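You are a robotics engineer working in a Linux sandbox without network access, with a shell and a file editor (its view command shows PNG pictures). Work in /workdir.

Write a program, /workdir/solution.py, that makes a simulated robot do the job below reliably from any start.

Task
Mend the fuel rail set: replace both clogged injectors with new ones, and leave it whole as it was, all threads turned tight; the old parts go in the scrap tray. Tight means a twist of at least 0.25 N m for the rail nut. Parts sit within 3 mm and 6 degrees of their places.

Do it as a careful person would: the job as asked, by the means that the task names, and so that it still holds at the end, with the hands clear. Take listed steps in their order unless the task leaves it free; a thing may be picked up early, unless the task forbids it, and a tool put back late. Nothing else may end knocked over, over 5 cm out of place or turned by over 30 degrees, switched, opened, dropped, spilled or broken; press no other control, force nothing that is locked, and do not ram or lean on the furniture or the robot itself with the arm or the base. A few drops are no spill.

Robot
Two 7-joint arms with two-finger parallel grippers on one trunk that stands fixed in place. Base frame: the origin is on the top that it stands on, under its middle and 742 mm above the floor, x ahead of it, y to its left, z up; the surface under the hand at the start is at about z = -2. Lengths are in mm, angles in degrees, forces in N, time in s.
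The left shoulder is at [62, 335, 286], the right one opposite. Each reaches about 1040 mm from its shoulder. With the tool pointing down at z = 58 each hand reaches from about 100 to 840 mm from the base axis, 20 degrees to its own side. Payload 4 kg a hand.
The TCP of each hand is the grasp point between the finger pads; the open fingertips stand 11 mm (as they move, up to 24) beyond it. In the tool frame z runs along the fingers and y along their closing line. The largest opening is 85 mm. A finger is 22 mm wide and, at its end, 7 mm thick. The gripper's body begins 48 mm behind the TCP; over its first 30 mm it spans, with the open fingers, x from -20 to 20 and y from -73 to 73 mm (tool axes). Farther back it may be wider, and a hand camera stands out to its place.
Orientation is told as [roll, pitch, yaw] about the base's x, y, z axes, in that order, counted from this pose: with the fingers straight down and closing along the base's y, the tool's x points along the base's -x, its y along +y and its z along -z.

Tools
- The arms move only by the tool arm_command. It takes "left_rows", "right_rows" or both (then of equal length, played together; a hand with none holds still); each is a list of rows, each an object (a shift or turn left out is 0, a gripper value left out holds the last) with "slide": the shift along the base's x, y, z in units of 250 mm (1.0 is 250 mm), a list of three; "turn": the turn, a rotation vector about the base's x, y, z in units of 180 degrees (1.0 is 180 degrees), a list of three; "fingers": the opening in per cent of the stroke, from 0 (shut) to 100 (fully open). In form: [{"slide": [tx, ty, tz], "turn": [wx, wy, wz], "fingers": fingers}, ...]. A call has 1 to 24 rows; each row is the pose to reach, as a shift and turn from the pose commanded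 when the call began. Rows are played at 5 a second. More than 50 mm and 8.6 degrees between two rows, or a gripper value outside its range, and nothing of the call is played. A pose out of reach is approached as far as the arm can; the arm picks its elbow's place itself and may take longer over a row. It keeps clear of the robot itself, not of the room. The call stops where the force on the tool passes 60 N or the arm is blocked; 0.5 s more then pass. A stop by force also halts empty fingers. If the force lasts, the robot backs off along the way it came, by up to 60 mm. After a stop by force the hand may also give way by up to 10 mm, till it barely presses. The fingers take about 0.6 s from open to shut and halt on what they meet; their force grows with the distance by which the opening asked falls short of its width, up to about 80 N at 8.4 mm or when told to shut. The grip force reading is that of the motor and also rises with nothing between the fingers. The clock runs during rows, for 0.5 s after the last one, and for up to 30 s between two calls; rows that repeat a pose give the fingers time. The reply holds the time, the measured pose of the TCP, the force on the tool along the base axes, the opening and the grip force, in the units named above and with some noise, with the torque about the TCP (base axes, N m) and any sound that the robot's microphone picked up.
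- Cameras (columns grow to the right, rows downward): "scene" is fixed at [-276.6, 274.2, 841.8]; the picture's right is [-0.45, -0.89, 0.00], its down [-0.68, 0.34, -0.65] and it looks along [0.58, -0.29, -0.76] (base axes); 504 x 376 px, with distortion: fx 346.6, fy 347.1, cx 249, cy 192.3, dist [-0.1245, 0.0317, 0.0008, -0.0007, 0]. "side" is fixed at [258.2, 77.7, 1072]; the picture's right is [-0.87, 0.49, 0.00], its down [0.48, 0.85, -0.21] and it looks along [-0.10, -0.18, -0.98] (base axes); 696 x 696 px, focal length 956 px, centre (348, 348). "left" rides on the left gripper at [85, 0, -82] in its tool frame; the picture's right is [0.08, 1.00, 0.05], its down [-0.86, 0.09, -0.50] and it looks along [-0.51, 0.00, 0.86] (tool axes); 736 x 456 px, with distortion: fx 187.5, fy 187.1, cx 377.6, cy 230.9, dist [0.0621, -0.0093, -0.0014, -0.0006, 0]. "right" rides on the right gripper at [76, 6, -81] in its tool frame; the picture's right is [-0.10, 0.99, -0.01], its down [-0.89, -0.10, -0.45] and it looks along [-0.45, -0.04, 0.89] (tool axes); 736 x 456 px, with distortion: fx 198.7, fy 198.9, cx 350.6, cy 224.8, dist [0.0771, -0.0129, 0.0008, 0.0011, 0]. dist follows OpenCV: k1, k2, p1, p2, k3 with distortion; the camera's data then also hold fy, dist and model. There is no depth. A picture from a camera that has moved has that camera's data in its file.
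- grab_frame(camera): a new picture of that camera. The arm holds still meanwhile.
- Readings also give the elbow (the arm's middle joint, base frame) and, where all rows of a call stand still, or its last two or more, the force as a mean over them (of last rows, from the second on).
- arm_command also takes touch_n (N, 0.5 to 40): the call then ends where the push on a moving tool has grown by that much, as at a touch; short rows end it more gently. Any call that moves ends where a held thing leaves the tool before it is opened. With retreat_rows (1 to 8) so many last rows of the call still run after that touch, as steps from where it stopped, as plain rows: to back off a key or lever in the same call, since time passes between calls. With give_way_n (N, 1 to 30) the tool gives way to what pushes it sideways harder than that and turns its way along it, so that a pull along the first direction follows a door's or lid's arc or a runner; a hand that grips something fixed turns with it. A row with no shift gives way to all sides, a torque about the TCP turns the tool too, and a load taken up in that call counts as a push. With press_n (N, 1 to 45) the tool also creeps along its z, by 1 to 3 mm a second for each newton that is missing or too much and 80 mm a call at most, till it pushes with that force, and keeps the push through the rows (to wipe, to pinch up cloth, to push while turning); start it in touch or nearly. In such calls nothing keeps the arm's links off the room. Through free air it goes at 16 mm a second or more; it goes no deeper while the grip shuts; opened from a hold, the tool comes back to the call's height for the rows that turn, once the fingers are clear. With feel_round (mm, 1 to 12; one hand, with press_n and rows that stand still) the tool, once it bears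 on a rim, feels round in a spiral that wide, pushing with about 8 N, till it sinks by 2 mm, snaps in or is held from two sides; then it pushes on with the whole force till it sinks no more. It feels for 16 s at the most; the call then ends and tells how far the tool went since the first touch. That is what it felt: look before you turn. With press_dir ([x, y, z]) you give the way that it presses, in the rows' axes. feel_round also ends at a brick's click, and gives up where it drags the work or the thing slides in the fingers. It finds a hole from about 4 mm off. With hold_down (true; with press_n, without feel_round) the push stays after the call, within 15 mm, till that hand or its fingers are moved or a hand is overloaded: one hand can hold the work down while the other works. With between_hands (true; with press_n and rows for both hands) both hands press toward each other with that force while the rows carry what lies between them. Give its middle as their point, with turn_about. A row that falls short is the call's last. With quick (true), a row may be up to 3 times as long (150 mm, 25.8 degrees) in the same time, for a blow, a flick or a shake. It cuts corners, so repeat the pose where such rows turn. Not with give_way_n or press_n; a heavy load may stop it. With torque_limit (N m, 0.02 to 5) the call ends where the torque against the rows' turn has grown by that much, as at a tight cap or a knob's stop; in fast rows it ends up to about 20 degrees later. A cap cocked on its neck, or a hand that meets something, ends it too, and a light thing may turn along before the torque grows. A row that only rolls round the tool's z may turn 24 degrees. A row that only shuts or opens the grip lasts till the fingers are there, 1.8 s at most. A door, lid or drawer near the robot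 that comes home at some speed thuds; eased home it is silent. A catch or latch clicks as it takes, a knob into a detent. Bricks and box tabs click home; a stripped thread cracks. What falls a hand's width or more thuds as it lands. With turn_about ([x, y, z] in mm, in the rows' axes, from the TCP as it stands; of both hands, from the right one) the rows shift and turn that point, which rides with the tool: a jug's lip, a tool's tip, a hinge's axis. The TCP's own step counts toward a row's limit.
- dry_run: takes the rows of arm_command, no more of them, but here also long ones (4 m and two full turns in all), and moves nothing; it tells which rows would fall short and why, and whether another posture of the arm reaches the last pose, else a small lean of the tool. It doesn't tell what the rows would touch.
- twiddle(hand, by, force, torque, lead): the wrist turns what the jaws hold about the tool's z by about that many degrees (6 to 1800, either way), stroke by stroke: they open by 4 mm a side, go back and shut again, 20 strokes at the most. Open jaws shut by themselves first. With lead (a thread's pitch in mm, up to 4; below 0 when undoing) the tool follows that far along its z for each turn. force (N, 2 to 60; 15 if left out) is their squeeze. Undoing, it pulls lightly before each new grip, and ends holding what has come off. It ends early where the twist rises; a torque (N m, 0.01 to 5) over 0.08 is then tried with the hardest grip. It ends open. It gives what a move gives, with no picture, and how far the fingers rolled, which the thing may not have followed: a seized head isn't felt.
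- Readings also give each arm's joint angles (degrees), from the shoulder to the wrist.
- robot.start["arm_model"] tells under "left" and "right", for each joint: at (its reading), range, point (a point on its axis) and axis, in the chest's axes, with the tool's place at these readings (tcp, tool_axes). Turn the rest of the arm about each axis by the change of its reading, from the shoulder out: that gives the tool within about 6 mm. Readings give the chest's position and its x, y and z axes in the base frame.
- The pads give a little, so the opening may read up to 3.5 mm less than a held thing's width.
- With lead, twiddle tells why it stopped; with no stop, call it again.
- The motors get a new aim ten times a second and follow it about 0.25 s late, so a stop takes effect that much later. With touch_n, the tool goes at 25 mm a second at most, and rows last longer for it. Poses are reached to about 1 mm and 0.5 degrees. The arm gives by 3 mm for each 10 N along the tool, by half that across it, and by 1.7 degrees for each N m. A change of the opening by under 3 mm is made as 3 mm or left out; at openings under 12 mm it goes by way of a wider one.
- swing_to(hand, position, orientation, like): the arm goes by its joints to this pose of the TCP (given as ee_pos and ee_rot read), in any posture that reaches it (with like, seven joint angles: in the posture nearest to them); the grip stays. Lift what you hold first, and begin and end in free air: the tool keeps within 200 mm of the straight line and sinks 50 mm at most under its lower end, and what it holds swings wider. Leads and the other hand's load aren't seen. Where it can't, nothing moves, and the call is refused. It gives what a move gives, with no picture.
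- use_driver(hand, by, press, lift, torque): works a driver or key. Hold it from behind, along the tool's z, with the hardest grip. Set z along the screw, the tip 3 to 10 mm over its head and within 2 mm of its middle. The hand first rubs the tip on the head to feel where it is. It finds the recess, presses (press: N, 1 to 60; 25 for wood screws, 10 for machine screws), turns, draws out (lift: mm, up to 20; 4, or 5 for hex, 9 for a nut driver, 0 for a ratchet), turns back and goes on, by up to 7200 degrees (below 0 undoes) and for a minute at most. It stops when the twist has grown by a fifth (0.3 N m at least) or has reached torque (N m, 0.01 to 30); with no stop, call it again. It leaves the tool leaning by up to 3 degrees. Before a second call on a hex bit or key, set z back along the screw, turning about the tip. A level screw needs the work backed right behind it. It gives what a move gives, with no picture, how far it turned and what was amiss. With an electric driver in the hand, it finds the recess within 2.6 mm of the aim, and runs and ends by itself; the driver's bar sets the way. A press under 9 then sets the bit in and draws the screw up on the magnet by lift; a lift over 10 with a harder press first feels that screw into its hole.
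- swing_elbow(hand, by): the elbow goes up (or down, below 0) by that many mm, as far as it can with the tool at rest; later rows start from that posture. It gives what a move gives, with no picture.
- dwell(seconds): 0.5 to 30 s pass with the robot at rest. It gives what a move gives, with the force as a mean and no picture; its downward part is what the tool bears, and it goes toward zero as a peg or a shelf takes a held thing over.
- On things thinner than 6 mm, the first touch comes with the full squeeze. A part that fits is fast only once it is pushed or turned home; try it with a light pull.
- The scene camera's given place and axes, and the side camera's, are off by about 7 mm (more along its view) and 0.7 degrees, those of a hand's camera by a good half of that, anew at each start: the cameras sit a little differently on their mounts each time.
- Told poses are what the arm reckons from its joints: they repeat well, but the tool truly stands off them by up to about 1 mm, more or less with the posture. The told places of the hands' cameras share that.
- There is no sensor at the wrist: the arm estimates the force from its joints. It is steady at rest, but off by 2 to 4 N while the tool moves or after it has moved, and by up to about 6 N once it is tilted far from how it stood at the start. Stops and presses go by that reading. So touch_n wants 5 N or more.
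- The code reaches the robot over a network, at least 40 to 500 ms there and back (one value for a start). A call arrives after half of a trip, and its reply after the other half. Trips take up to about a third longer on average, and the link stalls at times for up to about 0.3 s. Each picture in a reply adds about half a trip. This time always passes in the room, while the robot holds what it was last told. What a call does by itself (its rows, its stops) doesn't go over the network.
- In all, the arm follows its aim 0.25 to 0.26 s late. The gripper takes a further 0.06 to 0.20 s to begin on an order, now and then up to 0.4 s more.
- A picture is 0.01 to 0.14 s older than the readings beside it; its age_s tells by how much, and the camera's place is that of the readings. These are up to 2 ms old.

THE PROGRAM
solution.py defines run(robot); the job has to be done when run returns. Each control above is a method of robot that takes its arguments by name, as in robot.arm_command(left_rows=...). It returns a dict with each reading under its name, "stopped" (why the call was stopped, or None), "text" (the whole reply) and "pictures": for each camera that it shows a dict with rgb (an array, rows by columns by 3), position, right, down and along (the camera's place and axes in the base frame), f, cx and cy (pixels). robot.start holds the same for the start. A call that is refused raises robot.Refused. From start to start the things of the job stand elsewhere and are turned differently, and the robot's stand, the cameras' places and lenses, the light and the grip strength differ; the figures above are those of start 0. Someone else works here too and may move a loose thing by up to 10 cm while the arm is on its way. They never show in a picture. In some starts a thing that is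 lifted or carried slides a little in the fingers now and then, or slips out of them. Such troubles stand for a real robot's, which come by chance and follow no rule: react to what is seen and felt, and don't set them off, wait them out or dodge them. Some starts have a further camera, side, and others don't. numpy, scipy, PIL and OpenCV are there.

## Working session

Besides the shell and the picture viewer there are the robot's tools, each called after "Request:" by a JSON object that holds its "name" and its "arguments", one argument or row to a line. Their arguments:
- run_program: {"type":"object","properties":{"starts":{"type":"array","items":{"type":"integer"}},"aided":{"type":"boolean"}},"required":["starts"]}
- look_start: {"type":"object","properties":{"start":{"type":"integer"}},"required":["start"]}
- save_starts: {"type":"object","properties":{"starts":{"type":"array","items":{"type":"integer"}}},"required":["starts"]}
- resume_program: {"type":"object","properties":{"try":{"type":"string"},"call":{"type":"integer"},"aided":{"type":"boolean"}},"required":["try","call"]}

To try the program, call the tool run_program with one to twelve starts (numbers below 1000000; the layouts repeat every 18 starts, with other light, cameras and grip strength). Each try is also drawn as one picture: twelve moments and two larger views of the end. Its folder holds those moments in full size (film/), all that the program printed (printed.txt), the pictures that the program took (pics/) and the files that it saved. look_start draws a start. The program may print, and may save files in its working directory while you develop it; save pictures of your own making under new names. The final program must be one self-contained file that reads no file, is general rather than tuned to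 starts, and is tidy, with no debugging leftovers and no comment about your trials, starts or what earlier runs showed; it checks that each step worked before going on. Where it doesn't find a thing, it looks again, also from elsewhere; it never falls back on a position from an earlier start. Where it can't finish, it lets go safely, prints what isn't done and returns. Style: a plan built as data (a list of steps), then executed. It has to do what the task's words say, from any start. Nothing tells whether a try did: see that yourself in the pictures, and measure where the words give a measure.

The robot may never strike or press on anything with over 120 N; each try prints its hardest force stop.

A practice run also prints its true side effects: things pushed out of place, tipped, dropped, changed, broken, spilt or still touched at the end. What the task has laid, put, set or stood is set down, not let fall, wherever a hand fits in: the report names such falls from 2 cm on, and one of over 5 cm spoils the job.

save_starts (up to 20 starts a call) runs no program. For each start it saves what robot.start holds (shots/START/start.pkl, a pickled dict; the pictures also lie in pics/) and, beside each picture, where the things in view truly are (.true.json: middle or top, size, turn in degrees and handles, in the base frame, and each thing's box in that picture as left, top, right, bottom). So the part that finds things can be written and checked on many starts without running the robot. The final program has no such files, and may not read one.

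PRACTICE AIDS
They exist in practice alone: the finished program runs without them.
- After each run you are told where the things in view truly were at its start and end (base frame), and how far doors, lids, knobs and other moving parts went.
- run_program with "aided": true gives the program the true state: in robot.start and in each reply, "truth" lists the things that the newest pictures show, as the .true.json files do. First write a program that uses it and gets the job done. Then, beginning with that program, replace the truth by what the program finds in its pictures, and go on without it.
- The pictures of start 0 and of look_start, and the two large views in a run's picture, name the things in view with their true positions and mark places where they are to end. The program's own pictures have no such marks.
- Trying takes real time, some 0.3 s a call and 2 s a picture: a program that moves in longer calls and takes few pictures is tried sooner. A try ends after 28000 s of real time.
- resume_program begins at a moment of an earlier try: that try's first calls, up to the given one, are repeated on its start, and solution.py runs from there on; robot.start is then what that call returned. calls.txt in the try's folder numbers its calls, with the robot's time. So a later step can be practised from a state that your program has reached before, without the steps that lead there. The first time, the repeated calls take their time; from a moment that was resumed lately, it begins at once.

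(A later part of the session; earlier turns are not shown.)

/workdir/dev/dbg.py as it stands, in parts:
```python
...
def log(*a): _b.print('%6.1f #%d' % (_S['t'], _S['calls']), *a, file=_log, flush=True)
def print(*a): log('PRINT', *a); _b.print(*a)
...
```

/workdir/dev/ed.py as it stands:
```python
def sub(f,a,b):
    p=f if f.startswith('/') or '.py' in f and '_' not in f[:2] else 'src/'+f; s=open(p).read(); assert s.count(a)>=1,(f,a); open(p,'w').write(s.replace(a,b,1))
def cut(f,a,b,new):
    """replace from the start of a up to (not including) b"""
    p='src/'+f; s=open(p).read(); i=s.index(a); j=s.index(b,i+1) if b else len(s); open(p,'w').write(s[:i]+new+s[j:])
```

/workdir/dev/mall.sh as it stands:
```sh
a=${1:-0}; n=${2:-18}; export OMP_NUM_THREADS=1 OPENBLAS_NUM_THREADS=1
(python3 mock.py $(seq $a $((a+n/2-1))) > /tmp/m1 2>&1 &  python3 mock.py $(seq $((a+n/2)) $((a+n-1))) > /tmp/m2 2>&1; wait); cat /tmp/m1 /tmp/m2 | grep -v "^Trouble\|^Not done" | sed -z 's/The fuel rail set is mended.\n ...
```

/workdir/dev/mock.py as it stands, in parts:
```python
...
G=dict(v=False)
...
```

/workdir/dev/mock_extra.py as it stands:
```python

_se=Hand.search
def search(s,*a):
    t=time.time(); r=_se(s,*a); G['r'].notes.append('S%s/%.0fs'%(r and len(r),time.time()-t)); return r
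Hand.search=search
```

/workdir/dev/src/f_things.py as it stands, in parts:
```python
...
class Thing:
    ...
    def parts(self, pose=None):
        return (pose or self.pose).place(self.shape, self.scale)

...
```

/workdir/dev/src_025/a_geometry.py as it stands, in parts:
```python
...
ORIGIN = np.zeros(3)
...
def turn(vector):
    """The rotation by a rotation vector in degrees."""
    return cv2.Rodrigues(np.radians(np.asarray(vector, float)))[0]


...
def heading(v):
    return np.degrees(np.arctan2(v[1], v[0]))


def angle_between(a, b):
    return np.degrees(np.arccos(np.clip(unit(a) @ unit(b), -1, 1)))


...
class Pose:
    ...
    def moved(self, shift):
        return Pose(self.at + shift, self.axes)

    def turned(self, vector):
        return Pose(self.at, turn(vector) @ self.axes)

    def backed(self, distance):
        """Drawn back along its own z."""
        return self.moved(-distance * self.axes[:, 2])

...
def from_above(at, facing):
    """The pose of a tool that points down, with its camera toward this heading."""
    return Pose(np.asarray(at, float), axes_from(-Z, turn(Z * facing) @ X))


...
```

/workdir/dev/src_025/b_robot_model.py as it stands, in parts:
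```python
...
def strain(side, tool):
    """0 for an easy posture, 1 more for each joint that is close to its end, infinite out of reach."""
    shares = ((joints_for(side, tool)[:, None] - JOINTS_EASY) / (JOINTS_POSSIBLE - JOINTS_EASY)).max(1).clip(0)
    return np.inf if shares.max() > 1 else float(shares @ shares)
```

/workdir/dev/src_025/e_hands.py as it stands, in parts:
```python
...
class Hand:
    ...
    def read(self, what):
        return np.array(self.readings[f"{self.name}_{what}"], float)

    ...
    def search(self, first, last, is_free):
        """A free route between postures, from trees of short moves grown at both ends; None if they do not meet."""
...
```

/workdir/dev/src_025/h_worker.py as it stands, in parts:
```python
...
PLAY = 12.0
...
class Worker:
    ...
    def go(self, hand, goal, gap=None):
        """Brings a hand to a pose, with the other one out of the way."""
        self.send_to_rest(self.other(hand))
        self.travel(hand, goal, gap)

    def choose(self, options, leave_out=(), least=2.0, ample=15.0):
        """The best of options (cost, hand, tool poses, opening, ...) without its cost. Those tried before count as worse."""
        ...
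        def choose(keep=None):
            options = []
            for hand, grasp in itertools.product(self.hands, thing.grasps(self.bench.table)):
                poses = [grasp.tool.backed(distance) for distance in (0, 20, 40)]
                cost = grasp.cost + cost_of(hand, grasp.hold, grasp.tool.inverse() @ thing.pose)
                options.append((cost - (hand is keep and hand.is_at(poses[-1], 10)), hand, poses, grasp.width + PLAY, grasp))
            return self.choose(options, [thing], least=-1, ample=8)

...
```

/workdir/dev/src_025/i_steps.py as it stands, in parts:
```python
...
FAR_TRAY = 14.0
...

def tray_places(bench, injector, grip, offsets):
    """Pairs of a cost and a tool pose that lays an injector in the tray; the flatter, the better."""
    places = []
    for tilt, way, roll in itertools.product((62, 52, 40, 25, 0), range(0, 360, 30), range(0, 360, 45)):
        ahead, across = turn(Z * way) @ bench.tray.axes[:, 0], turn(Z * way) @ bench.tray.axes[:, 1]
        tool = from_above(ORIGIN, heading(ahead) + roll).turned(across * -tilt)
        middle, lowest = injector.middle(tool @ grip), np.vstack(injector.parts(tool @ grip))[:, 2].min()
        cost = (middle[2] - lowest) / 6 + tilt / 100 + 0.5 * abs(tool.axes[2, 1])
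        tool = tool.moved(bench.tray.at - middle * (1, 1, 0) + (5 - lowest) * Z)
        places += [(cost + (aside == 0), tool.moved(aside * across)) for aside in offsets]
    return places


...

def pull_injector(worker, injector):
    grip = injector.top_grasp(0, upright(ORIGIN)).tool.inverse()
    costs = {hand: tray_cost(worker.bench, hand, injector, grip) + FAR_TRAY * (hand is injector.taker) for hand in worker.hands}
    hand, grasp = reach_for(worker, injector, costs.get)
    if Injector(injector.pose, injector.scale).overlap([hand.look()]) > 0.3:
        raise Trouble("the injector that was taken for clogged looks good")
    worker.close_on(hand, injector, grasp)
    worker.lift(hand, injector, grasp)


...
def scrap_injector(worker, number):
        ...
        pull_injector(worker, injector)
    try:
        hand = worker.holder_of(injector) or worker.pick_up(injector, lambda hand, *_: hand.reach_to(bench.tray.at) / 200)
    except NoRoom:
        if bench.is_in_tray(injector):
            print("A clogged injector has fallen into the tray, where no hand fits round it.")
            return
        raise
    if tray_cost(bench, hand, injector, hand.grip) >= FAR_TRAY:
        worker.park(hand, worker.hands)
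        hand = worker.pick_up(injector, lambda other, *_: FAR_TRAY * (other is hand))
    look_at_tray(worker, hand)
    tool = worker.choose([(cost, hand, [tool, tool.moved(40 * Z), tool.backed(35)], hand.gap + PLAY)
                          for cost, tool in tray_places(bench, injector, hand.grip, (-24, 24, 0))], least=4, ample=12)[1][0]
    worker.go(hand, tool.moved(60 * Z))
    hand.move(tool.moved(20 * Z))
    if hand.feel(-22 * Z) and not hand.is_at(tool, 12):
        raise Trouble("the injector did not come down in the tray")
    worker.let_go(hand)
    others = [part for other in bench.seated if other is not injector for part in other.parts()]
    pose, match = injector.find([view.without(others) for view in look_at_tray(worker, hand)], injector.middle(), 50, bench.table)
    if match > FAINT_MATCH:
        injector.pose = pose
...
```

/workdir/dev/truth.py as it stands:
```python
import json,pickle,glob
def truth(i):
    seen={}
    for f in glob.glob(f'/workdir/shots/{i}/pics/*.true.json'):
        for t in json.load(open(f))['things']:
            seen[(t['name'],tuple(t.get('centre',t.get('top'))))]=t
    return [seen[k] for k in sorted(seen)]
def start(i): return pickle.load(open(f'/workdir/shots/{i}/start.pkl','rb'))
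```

Request:
{"name": "run_program", "arguments": {
  "starts": [72,73,74,75,76,77,78,79,80,81]
}}

```text
start 72: the program ran to its end; ended at 1271 s after 599 calls; force stops 0; side effects: none; picture: runs/026_start72/film.png
truly, at the start (base frame, mm): fuel rail middle [235.0, -24.0, 115.0], turned -80.0 degrees; port injector middle [214.0, 76.0, 72.0], turned -80.0 degrees; port injector middle [225.0, 9.0, 72.0], turned -80.0 degrees; port injector middle [278.0, 149.0, 8.0], turned 50.0 degrees; port injector middle [33.0, 200.0, 7.0], turned -104.0 degrees; rail nut middle [210.0, 124.0, 133.0], turned -71.0 degrees; rail nut middle [261.0, -173.0, 132.0], turned -149.0 degrees; clogged injector middle [236.0, -59.0, 72.0], turned -80.0 degrees; clogged injector middle [248.0, -127.0, 72.0], turned -80.0 degrees; scrap tray inside top [292.0, -315.0, 2.0], turned 113.0 degrees; scrap tray middle [292.0, -315.0, 16.0], turned -67.0 degrees; leaflet middle [484.0, 116.0, 128.0], turned -84.0 degrees
truly, at the end (base frame, mm): fuel rail middle [235.0, -25.0, 115.0], turned -80.0 degrees; port injector middle [214.0, 76.0, 72.0], turned -80.0 degrees; port injector middle [225.0, 9.0, 72.0], turned -80.0 degrees; port injector middle [236.0, -59.0, 72.0], turned -81.0 degrees; port injector middle [248.0, -127.0, 72.0], turned -80.0 degrees; rail nut middle [210.0, 124.0, 131.0], turned -160.0 degrees; rail nut middle [261.0, -173.0, 131.0], turned -34.0 degrees; clogged injector middle [295.0, -301.0, 11.0], turned 130.0 degrees; clogged injector middle [304.0, -326.0, 11.0], turned 116.0 degrees; scrap tray inside top [292.0, -315.0, 2.0], turned 113.0 degrees; scrap tray middle [292.0, -315.0, 16.0], turned -67.0 degrees
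The fuel rail set is mended.

start 73: the program ran to its end; ended at 1429 s after 711 calls; force stops 0; side effects: none; picture: runs/026_start73/film.png
truly, at the start (base frame, mm): fuel rail middle [214.0, 83.0, 107.0], turned -84.0 degrees; port injector middle [151.0, 166.0, -1.0], turned 65.0 degrees; port injector middle [206.0, 117.0, 63.0], turned -84.0 degrees; port injector middle [295.0, 261.0, -1.0], turned 97.0 degrees; port injector middle [221.0, -19.0, 63.0], turned -84.0 degrees; rail nut middle [197.0, 232.0, 125.0], turned -16.0 degrees; rail nut middle [231.0, -66.0, 123.0], turned 34.0 degrees; clogged injector middle [198.0, 185.0, 63.0], turned -84.0 degrees; clogged injector middle [213.0, 49.0, 63.0], turned -84.0 degrees; scrap tray inside top [255.0, -200.0, -6.0], turned 111.0 degrees; leaflet middle [501.0, 135.0, 121.0], turned -74.0 degrees; scrap tray middle [255.0, -200.0, 8.0], turned -69.0 degrees
truly, at the end (base frame, mm): fuel rail middle [214.0, 83.0, 107.0], turned -84.0 degrees; port injector middle [198.0, 185.0, 63.0], turned -83.0 degrees; port injector middle [206.0, 117.0, 63.0], turned -84.0 degrees; port injector middle [213.0, 49.0, 63.0], turned -83.0 degrees; port injector middle [221.0, -19.0, 63.0], turned -84.0 degrees; rail nut middle [197.0, 232.0, 122.0], turned 94.0 degrees; rail nut middle [231.0, -66.0, 122.0], turned 89.0 degrees; clogged injector middle [290.0, -176.0, 3.0], turned 28.0 degrees; clogged injector middle [225.0, -229.0, 3.0], turned 44.0 degrees; scrap tray inside top [255.0, -200.0, -6.0], turned 111.0 degrees
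The fuel rail set is mended.

start 74: the program ran to its end; ended at 1335 s after 595 calls; force stops 0; side effects: none; picture: runs/026_start74/film.png
truly, at the start (base frame, mm): fuel rail middle [277.0, 90.0, 110.0], turned -103.0 degrees; port injector middle [295.0, 189.0, 68.0], turned -103.0 degrees; port injector middle [280.0, 124.0, 68.0], turned -103.0 degrees; port injector middle [425.0, 419.0, 5.0], turned 80.0 degrees; port injector middle [340.0, 393.0, 6.0], turned 38.0 degrees; rail nut middle [310.0, 233.0, 127.0], turned 19.0 degrees; rail nut middle [243.0, -54.0, 126.0], turned -103.0 degrees; clogged injector middle [265.0, 58.0, 68.0], turned -103.0 degrees; clogged injector middle [249.0, -7.0, 68.0], turned -103.0 degrees; scrap tray inside top [219.0, -198.0, 0.0], turned 94.0 degrees; leaflet middle [539.0, 126.0, 137.0], turned -98.0 degrees; scrap tray middle [219.0, -198.0, 13.0], turned -86.0 degrees
truly, at the end (base frame, mm): fuel rail middle [276.0, 89.0, 110.0], turned -103.0 degrees; port injector middle [295.0, 189.0, 68.0], turned -103.0 degrees; port injector middle [280.0, 124.0, 68.0], turned -103.0 degrees; port injector middle [249.0, -7.0, 68.0], turned -103.0 degrees; port injector middle [264.0, 58.0, 68.0], turned -102.0 degrees; rail nut middle [310.0, 233.0, 126.0], turned -136.0 degrees; rail nut middle [243.0, -54.0, 126.0], turned -14.0 degrees; clogged injector middle [202.0, -194.0, 8.0], turned 85.0 degrees; clogged injector middle [267.0, -212.0, 8.0], turned 157.0 degrees; scrap tray inside top [219.0, -198.0, 0.0], turned 94.0 degrees
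The fuel rail set is mended.

start 75: the program ran to its end; ended at 1162 s after 583 calls; force stops 0; side effects: none; picture: runs/026_start75/film.png
truly, at the start (base frame, mm): fuel rail middle [279.0, 81.0, 125.0], turned -81.0 degrees; port injector middle [201.0, 422.0, 6.0], turned -54.0 degrees; port injector middle [267.0, 118.0, 77.0], turned -81.0 degrees; port injector middle [179.0, 60.0, 4.0], turned 143.0 degrees; port injector middle [293.0, -34.0, 77.0], turned -81.0 degrees; rail nut middle [251.0, 247.0, 143.0], turned -81.0 degrees; rail nut middle [307.0, -86.0, 143.0], turned -81.0 degrees; clogged injector middle [280.0, 42.0, 77.0], turned -81.0 degrees; clogged injector middle [255.0, 194.0, 77.0], turned -81.0 degrees; scrap tray inside top [326.0, -189.0, -1.0], turned 98.0 degrees; leaflet middle [515.0, 225.0, 129.0], turned -82.0 degrees; scrap tray middle [326.0, -189.0, 14.0], turned -82.0 degrees
truly, at the end (base frame, mm): fuel rail middle [280.0, 80.0, 125.0], turned -81.0 degrees; port injector middle [280.0, 42.0, 77.0], turned -81.0 degrees; port injector middle [267.0, 118.0, 77.0], turned -81.0 degrees; port injector middle [255.0, 193.0, 77.0], turned -79.0 degrees; port injector middle [293.0, -34.0, 77.0], turned -81.0 degrees; rail nut middle [251.0, 247.0, 143.0], turned 21.0 degrees; rail nut middle [307.0, -86.0, 143.0], turned 22.0 degrees; clogged injector middle [330.0, -172.0, 9.0], turned 96.0 degrees; clogged injector middle [347.0, -215.0, 9.0], turned 134.0 degrees; scrap tray inside top [326.0, -189.0, -1.0], turned 98.0 degrees
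The fuel rail set is mended.

start 76: the program ran to its end; ended at 1558 s after 685 calls; force stops 0; side effects: none; picture: runs/026_start76/film.png
truly, at the start (base frame, mm): fuel rail middle [218.0, 64.0, 112.0], turned -80.0 degrees; port injector middle [85.0, 144.0, 7.0], turned 2.0 degrees; port injector middle [208.0, 97.0, 70.0], turned -80.0 degrees; port injector middle [219.0, 31.0, 70.0], turned -80.0 degrees; port injector middle [112.0, 224.0, 7.0], turned -26.0 degrees; rail nut middle [193.0, 209.0, 128.0], turned -80.0 degrees; rail nut middle [242.0, -80.0, 129.0], turned 126.0 degrees; clogged injector middle [197.0, 162.0, 70.0], turned -80.0 degrees; clogged injector middle [230.0, -35.0, 70.0], turned -80.0 degrees; scrap tray inside top [272.0, -199.0, 3.0], turned 87.0 degrees; leaflet middle [493.0, 42.0, 125.0], turned -74.0 degrees; scrap tray middle [272.0, -199.0, 17.0], turned -93.0 degrees
truly, at the end (base frame, mm): fuel rail middle [218.0, 65.0, 112.0], turned -81.0 degrees; port injector middle [197.0, 162.0, 70.0], turned -81.0 degrees; port injector middle [208.0, 97.0, 70.0], turned -80.0 degrees; port injector middle [219.0, 31.0, 70.0], turned -80.0 degrees; port injector middle [230.0, -35.0, 70.0], turned -81.0 degrees; rail nut middle [193.0, 209.0, 128.0], turned -152.0 degrees; rail nut middle [242.0, -80.0, 128.0], turned -42.0 degrees; clogged injector middle [251.0, -187.0, 11.0], turned 147.0 degrees; clogged injector middle [287.0, -227.0, 11.0], turned 119.0 degrees; scrap tray inside top [272.0, -199.0, 3.0], turned 87.0 degrees
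Trouble in the step 'take off the second rail nut': the nut slipped out of the right hand.
Trouble in the step 'fit the second new injector': the right arm finds no way to its place.
Trouble in the step 'put the rail back': the rail slipped out of the right hand.
The fuel rail set is mended.

start 77: the program ran to its end; ended at 1238 s after 584 calls; force stops 0; side effects: none; picture: runs/026_start77/film.png
truly, at the start (base frame, mm): fuel rail middle [284.0, 93.0, 110.0], turned -90.0 degrees; port injector middle [199.0, 6.0, 5.0], turned -135.0 degrees; port injector middle [279.0, 127.0, 68.0], turned -90.0 degrees; port injector middle [280.0, 60.0, 68.0], turned -90.0 degrees; port injector middle [199.0, 400.0, 5.0], turned 59.0 degrees; rail nut middle [284.0, 240.0, 125.0], turned -90.0 degrees; rail nut middle [284.0, -53.0, 127.0], turned -80.0 degrees; clogged injector middle [279.0, 194.0, 68.0], turned -90.0 degrees; clogged injector middle [280.0, -7.0, 68.0], turned -90.0 degrees; scrap tray inside top [292.0, -177.0, 1.0], turned 100.0 degrees; leaflet middle [568.0, 124.0, 124.0], turned -100.0 degrees; scrap tray middle [292.0, -177.0, 15.0], turned -80.0 degrees
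truly, at the end (base frame, mm): fuel rail middle [285.0, 93.0, 110.0], turned -90.0 degrees; port injector middle [279.0, 194.0, 68.0], turned -91.0 degrees; port injector middle [279.0, 127.0, 68.0], turned -90.0 degrees; port injector middle [280.0, 60.0, 68.0], turned -90.0 degrees; port injector middle [280.0, -7.0, 68.0], turned -91.0 degrees; rail nut middle [284.0, 240.0, 125.0], turned 34.0 degrees; rail nut middle [284.0, -53.0, 125.0], turned -41.0 degrees; clogged injector middle [286.0, -227.0, 9.0], turned -99.0 degrees; clogged injector middle [304.0, -143.0, 9.0], turned 75.0 degrees; scrap tray inside top [292.0, -177.0, 1.0], turned 100.0 degrees
The fuel rail set is mended.

start 78: the program ran to its end; ended at 1196 s after 583 calls; force stops 0; side effects: none; picture: runs/026_start78/film.png
truly, at the start (base frame, mm): fuel rail middle [274.0, 70.0, 116.0], turned -83.0 degrees; port injector middle [88.0, 175.0, 3.0], turned -41.0 degrees; port injector middle [166.0, 49.0, 2.0], turned -41.0 degrees; port injector middle [274.0, 33.0, 70.0], turned -83.0 degrees; port injector middle [283.0, -39.0, 70.0], turned -83.0 degrees; rail nut middle [255.0, 228.0, 133.0], turned 71.0 degrees; rail nut middle [294.0, -88.0, 135.0], turned 139.0 degrees; clogged injector middle [265.0, 105.0, 70.0], turned -83.0 degrees; clogged injector middle [256.0, 177.0, 70.0], turned -83.0 degrees; scrap tray inside top [319.0, -214.0, -3.0], turned 89.0 degrees; scrap tray middle [319.0, -214.0, 11.0], turned -91.0 degrees; leaflet middle [545.0, 180.0, 129.0], turned -83.0 degrees
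truly, at the end (base frame, mm): fuel rail middle [274.0, 70.0, 116.0], turned -83.0 degrees; port injector middle [265.0, 105.0, 70.0], turned -85.0 degrees; port injector middle [256.0, 177.0, 70.0], turned -85.0 degrees; port injector middle [274.0, 33.0, 70.0], turned -83.0 degrees; port injector middle [283.0, -39.0, 70.0], turned -83.0 degrees; rail nut middle [255.0, 228.0, 133.0], turned 38.0 degrees; rail nut middle [294.0, -88.0, 133.0], turned 110.0 degrees; clogged injector middle [341.0, -239.0, 6.0], turned 119.0 degrees; clogged injector middle [331.0, -167.0, 6.0], turned -108.0 degrees; scrap tray inside top [319.0, -214.0, -3.0], turned 89.0 degrees
The fuel rail set is mended.

start 79: the program ran to its end; ended at 1435 s after 721 calls; force stops 0; side effects: none; picture: runs/026_start79/film.png
truly, at the start (base frame, mm): fuel rail middle [266.0, 42.0, 108.0], turned -78.0 degrees; port injector middle [346.0, 342.0, 3.0], turned -162.0 degrees; port injector middle [254.0, 74.0, 66.0], turned -78.0 degrees; port injector middle [185.0, 173.0, 7.0], turned -153.0 degrees; port injector middle [283.0, -57.0, 66.0], turned -78.0 degrees; rail nut middle [234.0, 186.0, 124.0], turned -78.0 degrees; rail nut middle [298.0, -102.0, 127.0], turned 47.0 degrees; clogged injector middle [269.0, 8.0, 66.0], turned -78.0 degrees; clogged injector middle [240.0, 140.0, 66.0], turned -78.0 degrees; scrap tray inside top [311.0, -264.0, -2.0], turned 88.0 degrees; leaflet middle [498.0, 63.0, 120.0], turned -73.0 degrees; scrap tray middle [311.0, -264.0, 12.0], turned -92.0 degrees
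truly, at the end (base frame, mm): fuel rail middle [266.0, 43.0, 108.0], turned -78.0 degrees; port injector middle [240.0, 140.0, 66.0], turned -79.0 degrees; port injector middle [254.0, 74.0, 66.0], turned -78.0 degrees; port injector middle [269.0, 8.0, 66.0], turned -78.0 degrees; port injector middle [283.0, -57.0, 66.0], turned -78.0 degrees; rail nut middle [234.0, 186.0, 124.0], turned -139.0 degrees; rail nut middle [298.0, -102.0, 124.0], turned -40.0 degrees; clogged injector middle [327.0, -292.0, 7.0], turned 124.0 degrees; clogged injector middle [283.0, -258.0, 7.0], turned 151.0 degrees; scrap tray inside top [311.0, -264.0, -2.0], turned 88.0 degrees
The fuel rail set is mended.

start 80: the program ran to its end; ended at 1383 s after 704 calls; force stops 0; side effects: none; picture: runs/026_start80/film.png
truly, at the start (base frame, mm): fuel rail middle [306.0, -95.0, 109.0], turned -90.0 degrees; port injector middle [301.0, 6.0, 66.0], turned -90.0 degrees; port injector middle [301.0, -61.0, 66.0], turned -90.0 degrees; port injector middle [283.0, 107.0, 3.0], turned 132.0 degrees; port injector middle [313.0, 271.0, 3.0], turned -71.0 degrees; rail nut middle [305.0, 52.0, 126.0], turned -16.0 degrees; rail nut middle [307.0, -242.0, 124.0], turned -90.0 degrees; clogged injector middle [301.0, -129.0, 66.0], turned -90.0 degrees; clogged injector middle [302.0, -196.0, 66.0], turned -90.0 degrees; scrap tray inside top [294.0, -371.0, -2.0], turned 88.0 degrees; leaflet middle [577.0, -152.0, 137.0], turned -88.0 degrees; scrap tray middle [294.0, -371.0, 11.0], turned -92.0 degrees
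truly, at the end (base frame, mm): fuel rail middle [306.0, -94.0, 108.0], turned -90.0 degrees; port injector middle [301.0, 6.0, 66.0], turned -90.0 degrees; port injector middle [301.0, -61.0, 66.0], turned -90.0 degrees; port injector middle [301.0, -129.0, 66.0], turned -90.0 degrees; port injector middle [302.0, -196.0, 66.0], turned -89.0 degrees; rail nut middle [305.0, 52.0, 124.0], turned -94.0 degrees; rail nut middle [307.0, -242.0, 124.0], turned 38.0 degrees; clogged injector middle [302.0, -422.0, 7.0], turned 112.0 degrees; clogged injector middle [263.0, -381.0, 7.0], turned 30.0 degrees; scrap tray inside top [294.0, -371.0, -2.0], turned 88.0 degrees; scrap tray middle [294.0, -371.0, 11.0], turned -92.0 degrees
The fuel rail set is mended.

start 81: the program ran to its end; ended at 1380 s after 646 calls; force stops 0; side effects: none; picture: runs/026_start81/film.png
truly, at the start (base frame, mm): fuel rail middle [235.0, 112.0, 108.0], turned -95.0 degrees; port injector middle [153.0, 317.0, 1.0], turned -81.0 degrees; port injector middle [233.0, 146.0, 65.0], turned -95.0 degrees; port injector middle [413.0, 298.0, 3.0], turned 127.0 degrees; port injector middle [221.0, 11.0, 65.0], turned -95.0 degrees; rail nut middle [248.0, 260.0, 123.0], turned -95.0 degrees; rail nut middle [222.0, -36.0, 125.0], turned -95.0 degrees; clogged injector middle [227.0, 79.0, 65.0], turned -95.0 degrees; clogged injector middle [239.0, 213.0, 65.0], turned -95.0 degrees; scrap tray inside top [192.0, -180.0, -3.0], turned 91.0 degrees; leaflet middle [496.0, 4.0, 129.0], turned -106.0 degrees; scrap tray middle [192.0, -180.0, 11.0], turned -89.0 degrees
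truly, at the end (base frame, mm): fuel rail middle [235.0, 112.0, 108.0], turned -95.0 degrees; port injector middle [227.0, 79.0, 65.0], turned -97.0 degrees; port injector middle [233.0, 146.0, 65.0], turned -95.0 degrees; port injector middle [239.0, 213.0, 65.0], turned -94.0 degrees; port injector middle [221.0, 11.0, 65.0], turned -95.0 degrees; rail nut middle [248.0, 260.0, 123.0], turned 53.0 degrees; rail nut middle [222.0, -36.0, 123.0], turned 45.0 degrees; clogged injector middle [167.0, -166.0, 27.0], turned -120.0 degrees; clogged injector middle [201.0, -182.0, 5.0], turned 124.0 degrees; scrap tray inside top [192.0, -180.0, -3.0], turned 91.0 degrees
The fuel rail set is mended.
```

View /workdir/runs/026_start81/film.png

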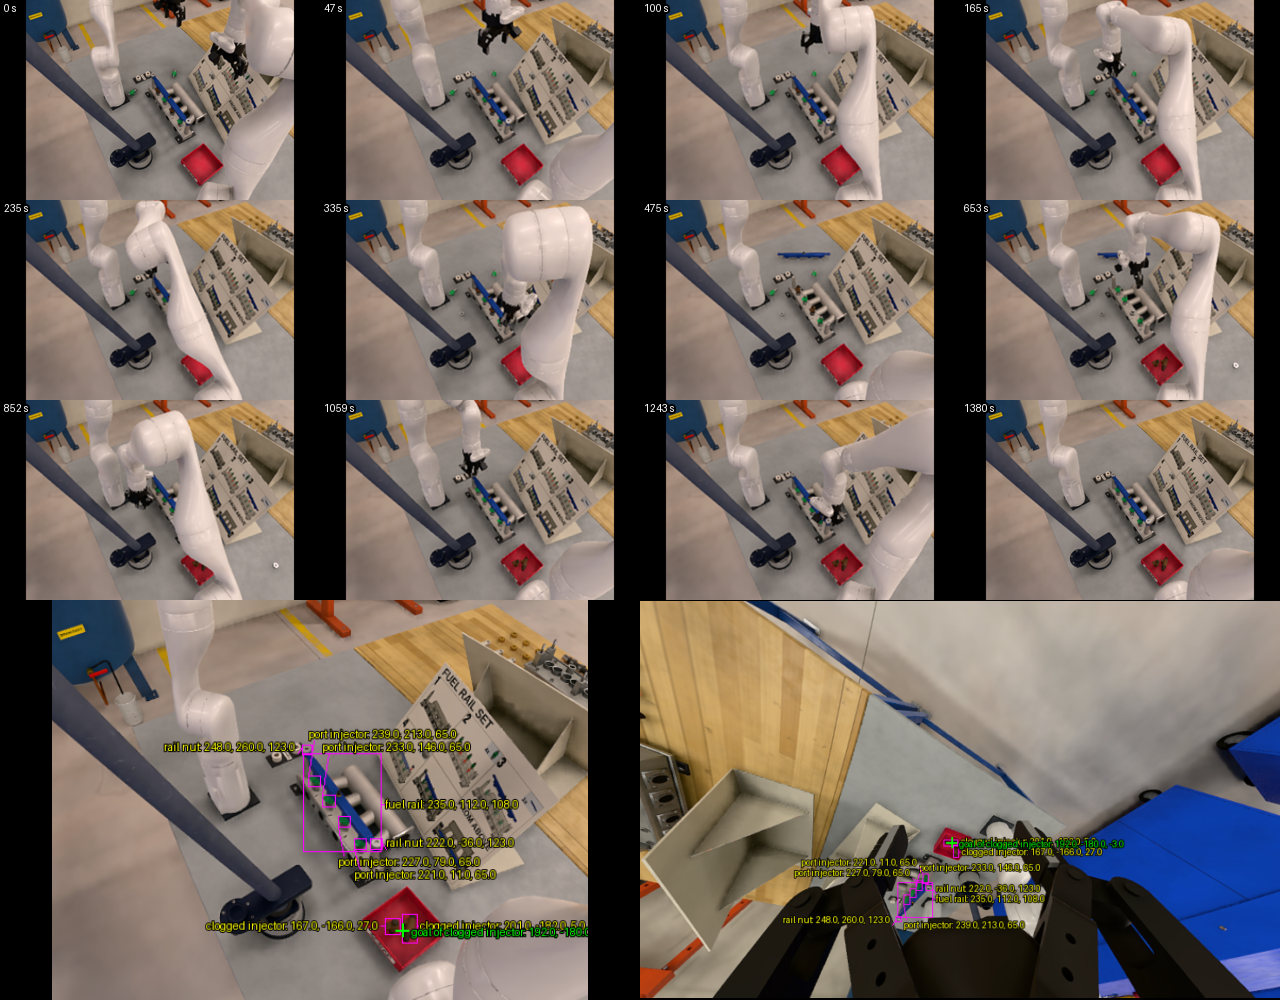

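```bash
cd /workdir/dev && grep -n "STEP\|PRINT" ../runs/026_start81/log.txt | cut -c1-120; awk '/STEP scrap the first/,/STEP fit the first/' ../runs/026_start81/log.txt | sed 's/  */ /g' | cut -c1-170 | grep -v "travel<travel"
```

```text
3:   0.0 #0 STEP find the set, the tray and the new injectors
34:  86.7 #38 STEP take off the first rail nut
113: 277.9 #115 STEP take off the second rail nut
184: 431.9 #184 STEP take off the rail
204: 469.2 #204 STEP scrap the first clogged injector
229: 515.4 #231 STEP scrap the second clogged injector
254: 563.7 #258 STEP fit the first new injector
317: 653.1 #313 STEP fit the second new injector
378: 753.4 #368 STEP put the rail back
414: 802.1 #402 STEP screw the first rail nut on tight
533:1078.1 #521 STEP screw the second rail nut on tight
656:1369.6 #643 STEP bring the hands clear
659:1379.9 #646 PRINT The fuel rail set is mended.
 469.2 #204 STEP scrap the first clogged injector
 470.5 #205 L follow<move<travel [444.1 449.6 89.2] [ 0. -0.2 144.9] g 31.9 F [ 0 -1 0] T -0.19 q [-24 31 -9 112 8 38 45]
 483.9 #212 view 21 right look<pull_injector<scrap_injector
 485.2 #213 R follow<move<settle [243.3 213.1 129.9] [ 0.1 -0.1 -125.1] g 24.4 F [ 0 0 -1] T 0.01 q [ 60 47 -23 72 18 64 -29]
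 488.1 #214 R shift<feel<close_on [243.5 212.4 109.9] [ 0.1 -0.1 -125.1] g 24.1 F [-2 1 0] T 0.04 q [ 60 48 -22 74 19 62 -30]
 489.3 #215 R set_gap<close_on<pull_injector [243.1 212.7 110.2] [ 0.1 -0.1 -125. ] g 12.5 F [-1 -1 1] T 0.1 q [ 60 48 -22 74 19 62 -29]
 489.3 #216 view 22 right look<take<lift
 489.3 #216 SEE injector fit_in_hand [238.4 212.6 62.6] yaw -91.1 tilt 1.0 grip [-0.6 -0. 77.6] chg [-0.9 -0. 1.4] [ 0. -0.9 -3.9] cpu 0.1
 493.5 #217 R shift<lift<pull_injector [243. 213.1 140.6] [ 0.1 0. -125. ] g 12.5 F [ 0 0 -3] T -0.06 q [ 60 46 -23 72 18 65 -29] heard: pop
 494.9 #218 R follow<move<travel [243.2 213. 170.3] [ 0.1 0. -125. ] g 12.5 F [ 0 1 -2] T -0.06 q [ 60 44 -23 70 17 70 -28]
 499.5 #221 view 23 right look<look<look_at
 504.9 #224 R follow<move<scrap_injector [ 225.8 -187.2 77.6] [ -0.2 -39.9 -149.2] g 12.5 F [2 0 0] T 0.01 q [ 26 43 -14 112 4 65 -12]
 507.9 #225 R shift<feel<scrap_injector [ 226.9 -186.8 57.3] [ -0.2 -40.2 -149.2] g 12.5 F [ 2 -1 6] T -0.09 q [ 26 46 -13 112 4 63 -12]
 509.6 #226 R set_gap<let_go<scrap_injector [ 227.1 -186.7 57.2] [ -0.2 -40.2 -149.2] g 24.4 F [ 1 -2 1] T -0.06 q [ 26 46 -13 112 4 63 -12]
 511.0 #227 R follow<move<let_go [ 245.3 -175.4 82.6] [ -0.2 -40.2 -149.2] g 24.4 F [ 1 -1 0] T -0.14 q [ 26 44 -14 108 4 69 -11]
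 515.4 #231 view 24 right look<look<look_at
 515.4 #231 SEE injector find match 0.69 [ 202.9 -180.1 19.1] yaw -73.3 tilt 79.5 cpu 0.4
 515.4 #231 STEP scrap the second clogged injector
 528.6 #238 view 25 left look<pull_injector<scrap_injector
 529.9 #239 L follow<move<settle [231.2 78.3 130.5] [ 0.1 0. 85. ] g 24.1 F [-1 0 1] T -0.17 q [ 28 19 -34 126 17 39 21]
 532.7 #240 L shift<feel<close_on [231. 78.3 110.5] [ 0.1 0. 85. ] g 24.1 F [ 0 -1 1] T -0.23 q [ 31 22 -31 128 20 35 18]
 533.8 #241 L set_gap<close_on<pull_injector [231. 78.3 110.6] [-0.2 -0.5 85.1] g 12.5 F [ 0 -1 1] T -0.19 q [ 32 22 -31 128 20 35 18]
 533.8 #242 view 26 left look<take<lift
 533.8 #242 SEE injector fit_in_hand [226.6 79.5 63.1] yaw -99.2 tilt 0.6 grip [-0.1 -0. 77.5] chg [-0. -0. 0.8] [-0. -0. 4.3] cpu 0.1
 537.9 #243 L shift<lift<pull_injector [231.5 77.9 140.5] [-0.2 -0.4 85. ] g 12.5 F [-1 -1 0] T -0.15 q [ 28 18 -34 125 16 41 22] heard: pop
 539.2 #244 L follow<move<travel [231.1 78.1 155.5] [-0.1 -0.5 85. ] g 12.5 F [ 0 -1 0] T -0.1 q [ 27 16 -35 124 14 44 24]
 546.1 #248 view 27 left look<look<look_at
 552.5 #251 L follow<move<scrap_injector [ 169.9 -168.4 92.7] [ 0. -0.1 60.6] g 12.5 F [ 0 -1 0] T -0.04 q [74 40 -5 90 4 50 38]
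 555.6 #252 L shift<feel<scrap_injector [ 170.1 -168.9 72.5] [ 0.1 -0.2 60.7] g 12.5 F [0 0 4] T -0.09 q [74 42 -5 91 5 47 38]
 557.2 #253 L set_gap<let_go<scrap_injector [ 170.1 -168.9 72.4] [ 0.1 -0.1 60.7] g 24.9 F [ 0 -1 0] T -0.09 q [74 42 -5 91 5 47 38]
 558.7 #254 L follow<move<let_go [ 169.9 -168.2 105.7] [ 0. -0.1 60.7] g 24.9 F [0 0 0] T -0.24 q [74 40 -6 89 5 52 38]
 563.7 #258 view 28 left look<look<look_at
 563.7 #258 SEE injector find match 0.81 [ 164.2 -166.8 30. ] yaw -119.3 tilt 1.0 cpu 0.4
 563.7 #258 STEP fit the first new injector
```

```bash
cd /workdir/dev && cat > p2.py <<'EOF'
from ed import *
cut('i_steps.py','def tray_places(','def pull_injector','''def choose_tray_place(worker, hand, injector, grip):
    """A tool pose that lays an injector in the tray, and its cost; the flatter, the better."""
    tray, options = worker.bench.tray, []
    for tilt, way, roll in itertools.product((62, 52, 40, 27, 15), range(0, 360, 30), range(0, 360, 45)):
        ahead, across = (turn(Z * way) @ tray.axes).T[:2]
        tool = from_above(ORIGIN, heading(ahead) + roll).turned(across * -tilt)
        middle, lowest = injector.middle(tool @ grip), np.vstack(injector.parts(tool @ grip))[:, 2].min()
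        cost = (middle[2] - lowest) / 6 + tilt / 100 + 0.5 * abs(tool.axes[2, 1])
        for aside in (-24, 24, 0):
            placed = tool.moved(tray.at + aside * across - middle * (1, 1, 0) + (5 - lowest) * Z)
            poses = [placed, placed.moved(40 * Z), placed.backed(35)]
            options.append((cost + (aside == 0), hand, poses, (hand.gap if hand.held else injector.top_width) + PLAY, cost))
    _, (tool, *_), _, cost = worker.choose(options, least=4, ample=12)
    return tool, cost + strain(hand.side, tool)


def tray_cost(worker, hand, injector, grip):
    try:
        cost = choose_tray_place(worker, hand, injector, grip)[1]
    except NoRoom:
        return FAR_TRAY
    worker.tried.pop()
    return cost


''')
sub('i_steps.py','tray_cost(worker.bench, hand, injector, grip)','tray_cost(worker, hand, injector, grip)')
sub('i_steps.py','tray_cost(bench, hand, injector, hand.grip)','tray_cost(worker, hand, injector, hand.grip)')
cut('i_steps.py','    tool = worker.choose([(cost, hand, [tool, tool.moved(40','    worker.go(hand, tool.moved(60','''    tool = choose_tray_place(worker, hand, injector, hand.grip)[0]
''')
EOF
python3 p2.py; cat mock.py | head -150
```

```text
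"""kinematic dry run of the plan: planner + python errors only"""
import glob,sys,time,pickle
for _f in sorted(glob.glob('/workdir/dev/src/[a-y]*.py')): exec(compile(open(_f).read(),_f,'exec'))
from truth import truth,start
np.set_printoptions(precision=1,suppress=True,linewidth=200)
G=dict(v=False)
def caller(n=2): return sys._getframe(n)
def local(name):
    f=sys._getframe(1)
    while f and name not in f.f_locals: f=f.f_back
    return f and f.f_locals[name]
class R:
    class Refused(Exception): pass
    def __init__(s,i):
        s.start=start(i%18); s.r={k:v for k,v in s.start.items() if k!='pictures'}; s.t=0; s.notes=[]
        s.p={n:Pose(np.array(s.r[n+'_ee_pos']),Rotation.from_euler('xyz',s.r[n+'_ee_rot'],degrees=True).as_matrix()@DOWN) for n in ('left','right')}
    def put(s,n,p):
        sd=1 if n=='left' else -1; s.p[n]=p
        s.r.update({n+'_ee_pos':p.at,n+'_ee_rot':Rotation.from_matrix(p.axes@DOWN).as_euler('xyz',degrees=True),n+'_joint angles':joints_for(sd,p),n+'_elbow':elbow_for(sd,p),'stopped':None,'text':'heard: snap'}); return dict(s.r)
    def arm_command(s,**k):
        for n in ('left','right'):
            if n+'_rows' in k:
                rows=k[n+'_rows']; assert 1<=len(rows)<=24,len(rows); s.t+=len(rows)/5+.8; p0=last=s.p[n]
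                for r in rows:
                    p=p0.moved(np.multiply(r.get('slide',ORIGIN),250)).turned(np.multiply(r.get('turn',ORIGIN),180)); a,b=last.way_to(p); last=p
                    assert norm(a)<=50 and (norm(b)<=8.6 or norm(b)<=24 and norm(np.cross(b,p.axes[:,2]))<.5),(a,b)
                    if 'fingers' in r: s.r[n+'_finger_gap']=r['fingers']*.85 or local('width') or local('grasp').width; s.t+=.6
                return s.put(n,p)
    def dry_run(s,**k): return dict(text='every row is in reach')
    def swing_to(s,hand,position,orientation,like):
        s.t+=10; s.notes.append('SWING(%s)'%local('title')); return s.put(hand,Pose(np.array(position),Rotation.from_euler('xyz',orientation,degrees=True).as_matrix()@DOWN))
    def swing_elbow(s,**k): s.notes.append('ELBOW'); return dict(s.r)
    def twiddle(s,**k): s.t+=12; return dict(s.r,stopped='torque asked')
class FV:
    def __init__(s,h): s.camera=h.pose@h.mount; s.clear=1
    def without(s,p): return s
    def seen_from(s,p): return s
Hand.look=lambda s,p=None:FV(s); true_camera_shift=lambda v:ORIGIN
def feel(s,v,*a,**k):
    c=caller().f_code.co_name; L=caller().f_locals
    d={'park':18,'lower_home':L.get('above'),'take_off_nut':0,'unscrew':0}.get(c)
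    s.shift(v if d is None else unit(v)*d,3); return d is not None
Hand.feel=feel; Hand.push=property(lambda s:G.get('push',0)); Hand.is_held_down=lambda s:caller().f_code.co_name not in('take_off_nut','unscrew')
_shift=Hand.shift
def shift(s,v,*a,**k):
    c=caller().f_code.co_name
    if c=='press': G['push']=30*(v[2]<0); s.snapped=True; return False
    return _shift(s,v,*a,**k)
Hand.shift=shift
_roll=Hand.roll
def roll(s,*a,**k): _roll(s,*a,**k); return 'torque_limit' in k and caller().f_code.co_name=='turn_down' and local('_')>1900
Hand.roll=roll
def find(s,*a):
    if isinstance(s,Nut) and s.mounted: return upright(s.pose.at),1.
    return s.pose,1.
for c in (Nut,Rail,Injector): c.find=find; c.fit=lambda s,v,p:(p,1.)
Thing.fit_in_hand=lambda s,v,g:g; align=lambda v,sh,sp,*a:(sh(np.zeros(len(sp))),(np.zeros(len(sp)),np.ones(3)))[1]; Injector.overlap=lambda *a:float(caller().f_code.co_name in('look_at_seat','<lambda>'))
find_tray=lambda v,t:(G['b'].tray,G['b'].tray_size)
def binit(s,views):
    G['b']=s; i=G['i']; rng=np.random.default_rng(i); T=truth(i%18); g=lambda n:[t for t in T if t['name']==n]
    r=g('fuel rail')[0]; s.scale=sc=r['size'][0]/339; s.frame=upright([*r['centre'][:2],r['centre'][2]-123*sc],r['yaw']); z=s.table
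    s.rail=Rail(s.spot(0,RAIL_HEIGHT),sc); s.nuts=[Nut(s.spot(x,NUT_HEIGHT),sc) for x in STUDS]; s.studs=[n.pose.at for n in s.nuts]; s.seated=[Injector(s.spot(x,SEAT_HEIGHT),sc) for x in SEATS]
    l=min(g('leaflet'),key=lambda t:t['centre'][0]); s.leaflet=(upright([*l['centre'][:2],z],l['yaw'])@upright(-l['size'][1]/2*Y))(LEAFLET*(l['size'][0]/2+35,1,1))
    s.clogged_seats=sorted(int(np.argmin([norm(x.middle()-t['centre']) for x in s.seated])) for t in g('clogged injector'))
    if len(s.clogged_seats)<2 or i>=18: s.clogged_seats=sorted(rng.choice(4,2,False))
    t=g('scrap tray')[0]; s.tray=upright([*t['centre'][:2],z],t['yaw']); s.tray_size=np.array(t['size'])/(2,2,1); s.holder=s.spot(-rng.uniform(250,290),0).place(HOLDER,sc)
    def lying(c):
        A=turn(Z*rng.uniform(0,360))@turn(Y*90)@turn(Z*rng.choice((10,170))); return Pose(np.array([*c[:2],z+9.9*sc])-A[:,2]*32*sc,A)
    s.spares=[]; s.things=[s.rail,*s.nuts,*s.seated]
    for t in [t for t in g('port injector') if t['centre'][2]<55]:
        S=Solid(s.parts([])+STAND_PARTS)
        while True:
            c=t['centre'] if i<18 else s.frame((rng.uniform(-375,86),rng.uniform(-176,164),0))
            P=max([lying(c) for _ in range(12 if i<18 else 1)],key=lambda P:min(3,S.clearance(np.vstack(P.place(INJECTOR,sc)))))
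            if i<18 or S.clearance(np.vstack(P.place(INJECTOR,sc)))>2: break
        if i<18 and t['tilt']<20: P=upright([*t['centre'][:2],z],t['yaw'])
        s.spares.append(Injector(P,sc,False)); s.things.append(s.spares[-1])
    s.chart=Chart((60,700),(-620,620),z,5); s.bare=(abs(s.frame.local(s.chart.points)[...,:2])<(550,380)).all(2)
    if glob.glob('/tmp/bare_%d.pkl'%(i%18)): s.bare=pickle.load(open('/tmp/bare_%d.pkl'%(i%18),'rb'))
Bench.__init__=binit
_ch=cheapest
def cheapest(options,room_of,*a):
    b=_ch(options,room_of,*a); c=[o[0] for o in options if o[1] is b][0]; f=caller(); f=f.f_back if f.f_code.co_name=='choose' else f
    G['log'].append('%s %s c%.1f r%.0f %s'%(f.f_code.co_name,b[0].name[0] if isinstance(b[0],Hand) else '',c,room_of(b),b[-1].hold if isinstance(b[-1],Grasp) else ''))
    if G['v']: print('     ',G['log'][-1],(b[1][0] if isinstance(b[0],Hand) else b[0]).at,round(angle_between((b[1][0] if isinstance(b[0],Hand) else b[0]).axes[:,2],-Z)))
    if isinstance(b[-1],Grasp) and b[-1].hold!='top' and f.f_locals.get('keep'): G['r'].notes.append('%s:%s r%.0f'%(b[0].name[0],b[-1].hold,room_of(b)))
    return b
exec(open('/workdir/dev/mock_extra.py').read())
if __name__=='__main__':
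    G['v']=len(sys.argv)==2
    for i in map(int,sys.argv[1:]):
        r=R(i); G.update(i=i,log=[],r=r); t=time.time(); print(i,end=' ',flush=True); run(r); print('      sim %.0f cpu %.0f'%(r.t,time.time()-t),*r.notes,flush=True)
```

```bash
cd /workdir/dev && python3 - <<'EOF'
s=open('mock.py').read()
s=s.replace("    return b\nexec(","    if f.f_code.co_name=='choose_tray_place' and f.f_back.f_code.co_name=='scrap_injector': G['r'].notes.append('T%s%d'%(b[0].name[0],round(angle_between(b[1][0].axes[:,2],-Z))))\n    return b\nexec(")
open('mock.py','w').write(s)
EOF
bash mall.sh 0 36 | sed 's/ S[0-9]*\/[0-9]*s//g'
```

```text
0 ok sim 1127 cpu 21 Tl40 Tr40 r:side r25 r:side r4
1 ok sim 1122 cpu 16 Tr40 Tl40 l:side r14 r:side r4
2 ok sim 1085 cpu 15 ELBOW ELBOW ELBOW Tl40 Tl40 l:side r8 l:side r20
3 ok sim 1115 cpu 15 Tl40 Tl40 l:side r26 r:side r22
4 ok sim 1147 cpu 16 Tl40 Tl40 r:side r22 r:side r5
5 ok sim 1133 cpu 15 Tl40 Tl40 r:side r31 l:side r9
6 ok sim 1135 cpu 16 Tl52 Tl40 r:side r6 r:side r26
7 ok sim 1212 cpu 19 Tl40 Tl40 r:awkward r13 l:side r18 r:side r32
8 ok sim 1122 cpu 16 Tr40 Tr40 r:side r3 r:side r55
9 ok sim 1198 cpu 19 ELBOW ELBOW ELBOW Tr40 Tl40 r:awkward r21 l:side r9 l:side r28
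10 ok sim 1125 cpu 16 Tr40 Tr40 l:side r14 r:side r9
11 ok sim 1101 cpu 16 Tl40 Tr52 r:side r30 l:side r6
12 ok sim 1124 cpu 16 Tl40 Tr40 r:side r34 r:side r25
13 ok sim 1092 cpu 13 Tl40 Tl40 r:side r11
14 ok sim 1111 cpu 16 Tr52 Tr52 r:side r1 r:side r6
15 ok sim 1113 cpu 16 Tr52 Tr40 r:side r31 r:side r36
16 ok sim 1106 cpu 15 Tl40 Tr40 l:side r7 r:side r4
17 ok sim 1161 cpu 17 Tl40 Tr40 l:side r3 r:side r24
18 ok sim 1102 cpu 16 Tl40 Tl40 r:side r5 r:side r29
19 ok sim 1097 cpu 15 Tl40 Tl40 l:side r15 l:side r42
20 ok sim 1120 cpu 15 ELBOW ELBOW ELBOW Tl40 Tl40 l:side r7 l:side r21
21 ok sim 1133 cpu 17 Tl40 Tr40 r:side r8 r:side r4
22 ok sim 1138 cpu 16 Tl40 Tl40 r:side r17 r:side r10
23 ok sim 1103 cpu 15 Tl40 Tl40 l:side r41 r:side r24
24 ok sim 1122 cpu 16 Tl52 Tr40 r:side r16 l:side r40
25 ok sim 1137 cpu 16 Tl40 Tl40 r:side r9 r:side r21
26 ok sim 1101 cpu 16 Tr40 Tr40 l:side r-0 r:side r23
27 ok sim 1132 cpu 16 ELBOW ELBOW ELBOW Tr40 Tl40 l:side r38 r:side r25
28 ok sim 1111 cpu 16 Tr40 Tr40 r:side r18 l:side r5
29 ok sim 1114 cpu 16 Tl40 Tr52 r:side r22 r:side r44
30 ok sim 1136 cpu 16 Tl40 Tr40 r:side r15 r:side r4
31 ok sim 1112 cpu 15 Tl40 Tl40 r:side r28 r:side r-0
32 ok sim 1152 cpu 38 Tr52 Tr52 SNone/5s SNone/4s SNone/5s r:awkward r14 r:side r13 l:side r6
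33 ok sim 1102 cpu 15 Tr52 Tr40 r:side r32 r:side r6
34 ok sim 1118 cpu 16 Tl40 Tr40 l:side r23 r:side r4
35 ok sim 1163 cpu 16 Tl40 Tr40 l:side r31 r:side r32
```

```bash
cd /workdir/dev && cat > sumr.py <<'EOF'
import sys,glob,re
for p in sys.argv[1:]:
  for f in sorted(glob.glob(f'/workdir/runs/{p}*/log.txt')):
    L=open(f).read().split('\n'); steps=[]; 
    for l in L:
        if ' STEP ' in l: steps.append([l.split(' STEP ')[1],[]])
        elif steps: steps[-1][1].append(l)
    out=[]
    for t,ls in steps:
        if t.startswith('fit'): out.append('I(p%d,ins%d,f%d)'%(sum('set_gap<close_on<pick_up' in l for l in ls),sum('view' in l and 'look_at_seat' in l for l in ls),sum('fit_in_hand' in l for l in ls)))
        if t.startswith('screw'):
            r=[l for l in ls if 'roll<turn_down' in l]
            T=[float(re.search(r' T (\S+)',l)[1]) for l in r]; st=['stopped' in l for l in r]
            out.append('N(%d st%d T%s)'%(len(r),sum(st),','.join('%.2f%s'%(a,'*'*b) for a,b in list(zip(T,st))[-4:])))
    print(f.split('/')[-2][-8:],*out)
EOF
python3 sumr.py 026; grep -n "PRINT" ../runs/026_start76/log.txt | cut -c1-140
```

```text
_start72 I(p1,ins1,f4) I(p1,ins1,f4) N(10 st2 T-0.03,-0.08,-0.70*,-0.69*) N(10 st2 T0.01,0.01,-0.32*,-0.65*)
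_start73 I(p1,ins1,f4) I(p1,ins1,f5) N(20 st0 T0.23,0.21,0.20,0.28) N(14 st0 T0.15,0.21,0.08,0.09)
_start74 I(p1,ins1,f4) I(p1,ins1,f4) N(10 st2 T0.11,-0.28*,0.36,-0.16*) N(9 st2 T-0.07,-0.08,-0.03*,-0.17*)
_start75 I(p1,ins1,f4) I(p1,ins1,f4) N(9 st2 T-0.02,-0.19,-0.39*,-0.39*) N(9 st2 T-0.19,0.13,-0.65*,-0.34*)
_start76 I(p1,ins1,f4) I(p0,ins0,f0) I(p1,ins1,f4) N(12 st2 T-0.08,-0.14,-0.29*,-0.77*) N(8 st2 T-0.11,-0.01,-0.50*,-0.54*)
_start77 I(p1,ins1,f4) I(p1,ins1,f4) N(9 st2 T0.16,0.16,-0.41*,-0.15*) N(9 st2 T-0.04,-0.01,-0.20*,-0.27*)
_start78 I(p1,ins1,f4) I(p1,ins1,f4) N(11 st1 T0.35,0.47,0.36,-0.29*) N(8 st2 T0.12,0.13,0.00*,-0.06*)
_start79 I(p1,ins3,f8) I(p2,ins1,f4) N(11 st2 T-0.21,-0.09,-0.53*,-0.67*) N(11 st2 T0.02,0.05,-0.24*,-0.45*)
_start80 I(p2,ins2,f7) I(p1,ins1,f4) N(11 st2 T-0.02,-0.01,-0.30*,-0.52*) N(11 st2 T0.02,-0.04,-0.57*,-0.73*)
_start81 I(p1,ins1,f4) I(p1,ins1,f4) N(11 st2 T-0.26,-0.19,-0.32*,-0.26*) N(13 st1 T-0.06*,0.33,0.43,0.35)
151: 411.6 #150 PRINT Trouble in the step 'take off the second rail nut': the nut slipped out of the right hand.
358: 816.2 #352 PRINT Trouble in the step 'fit the second new injector': the right arm finds no way to its place.
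442: 979.2 #428 PRINT Trouble in the step 'put the rail back': the rail slipped out of the right hand.
705:1558.3 #685 PRINT The fuel rail set is mended.
```

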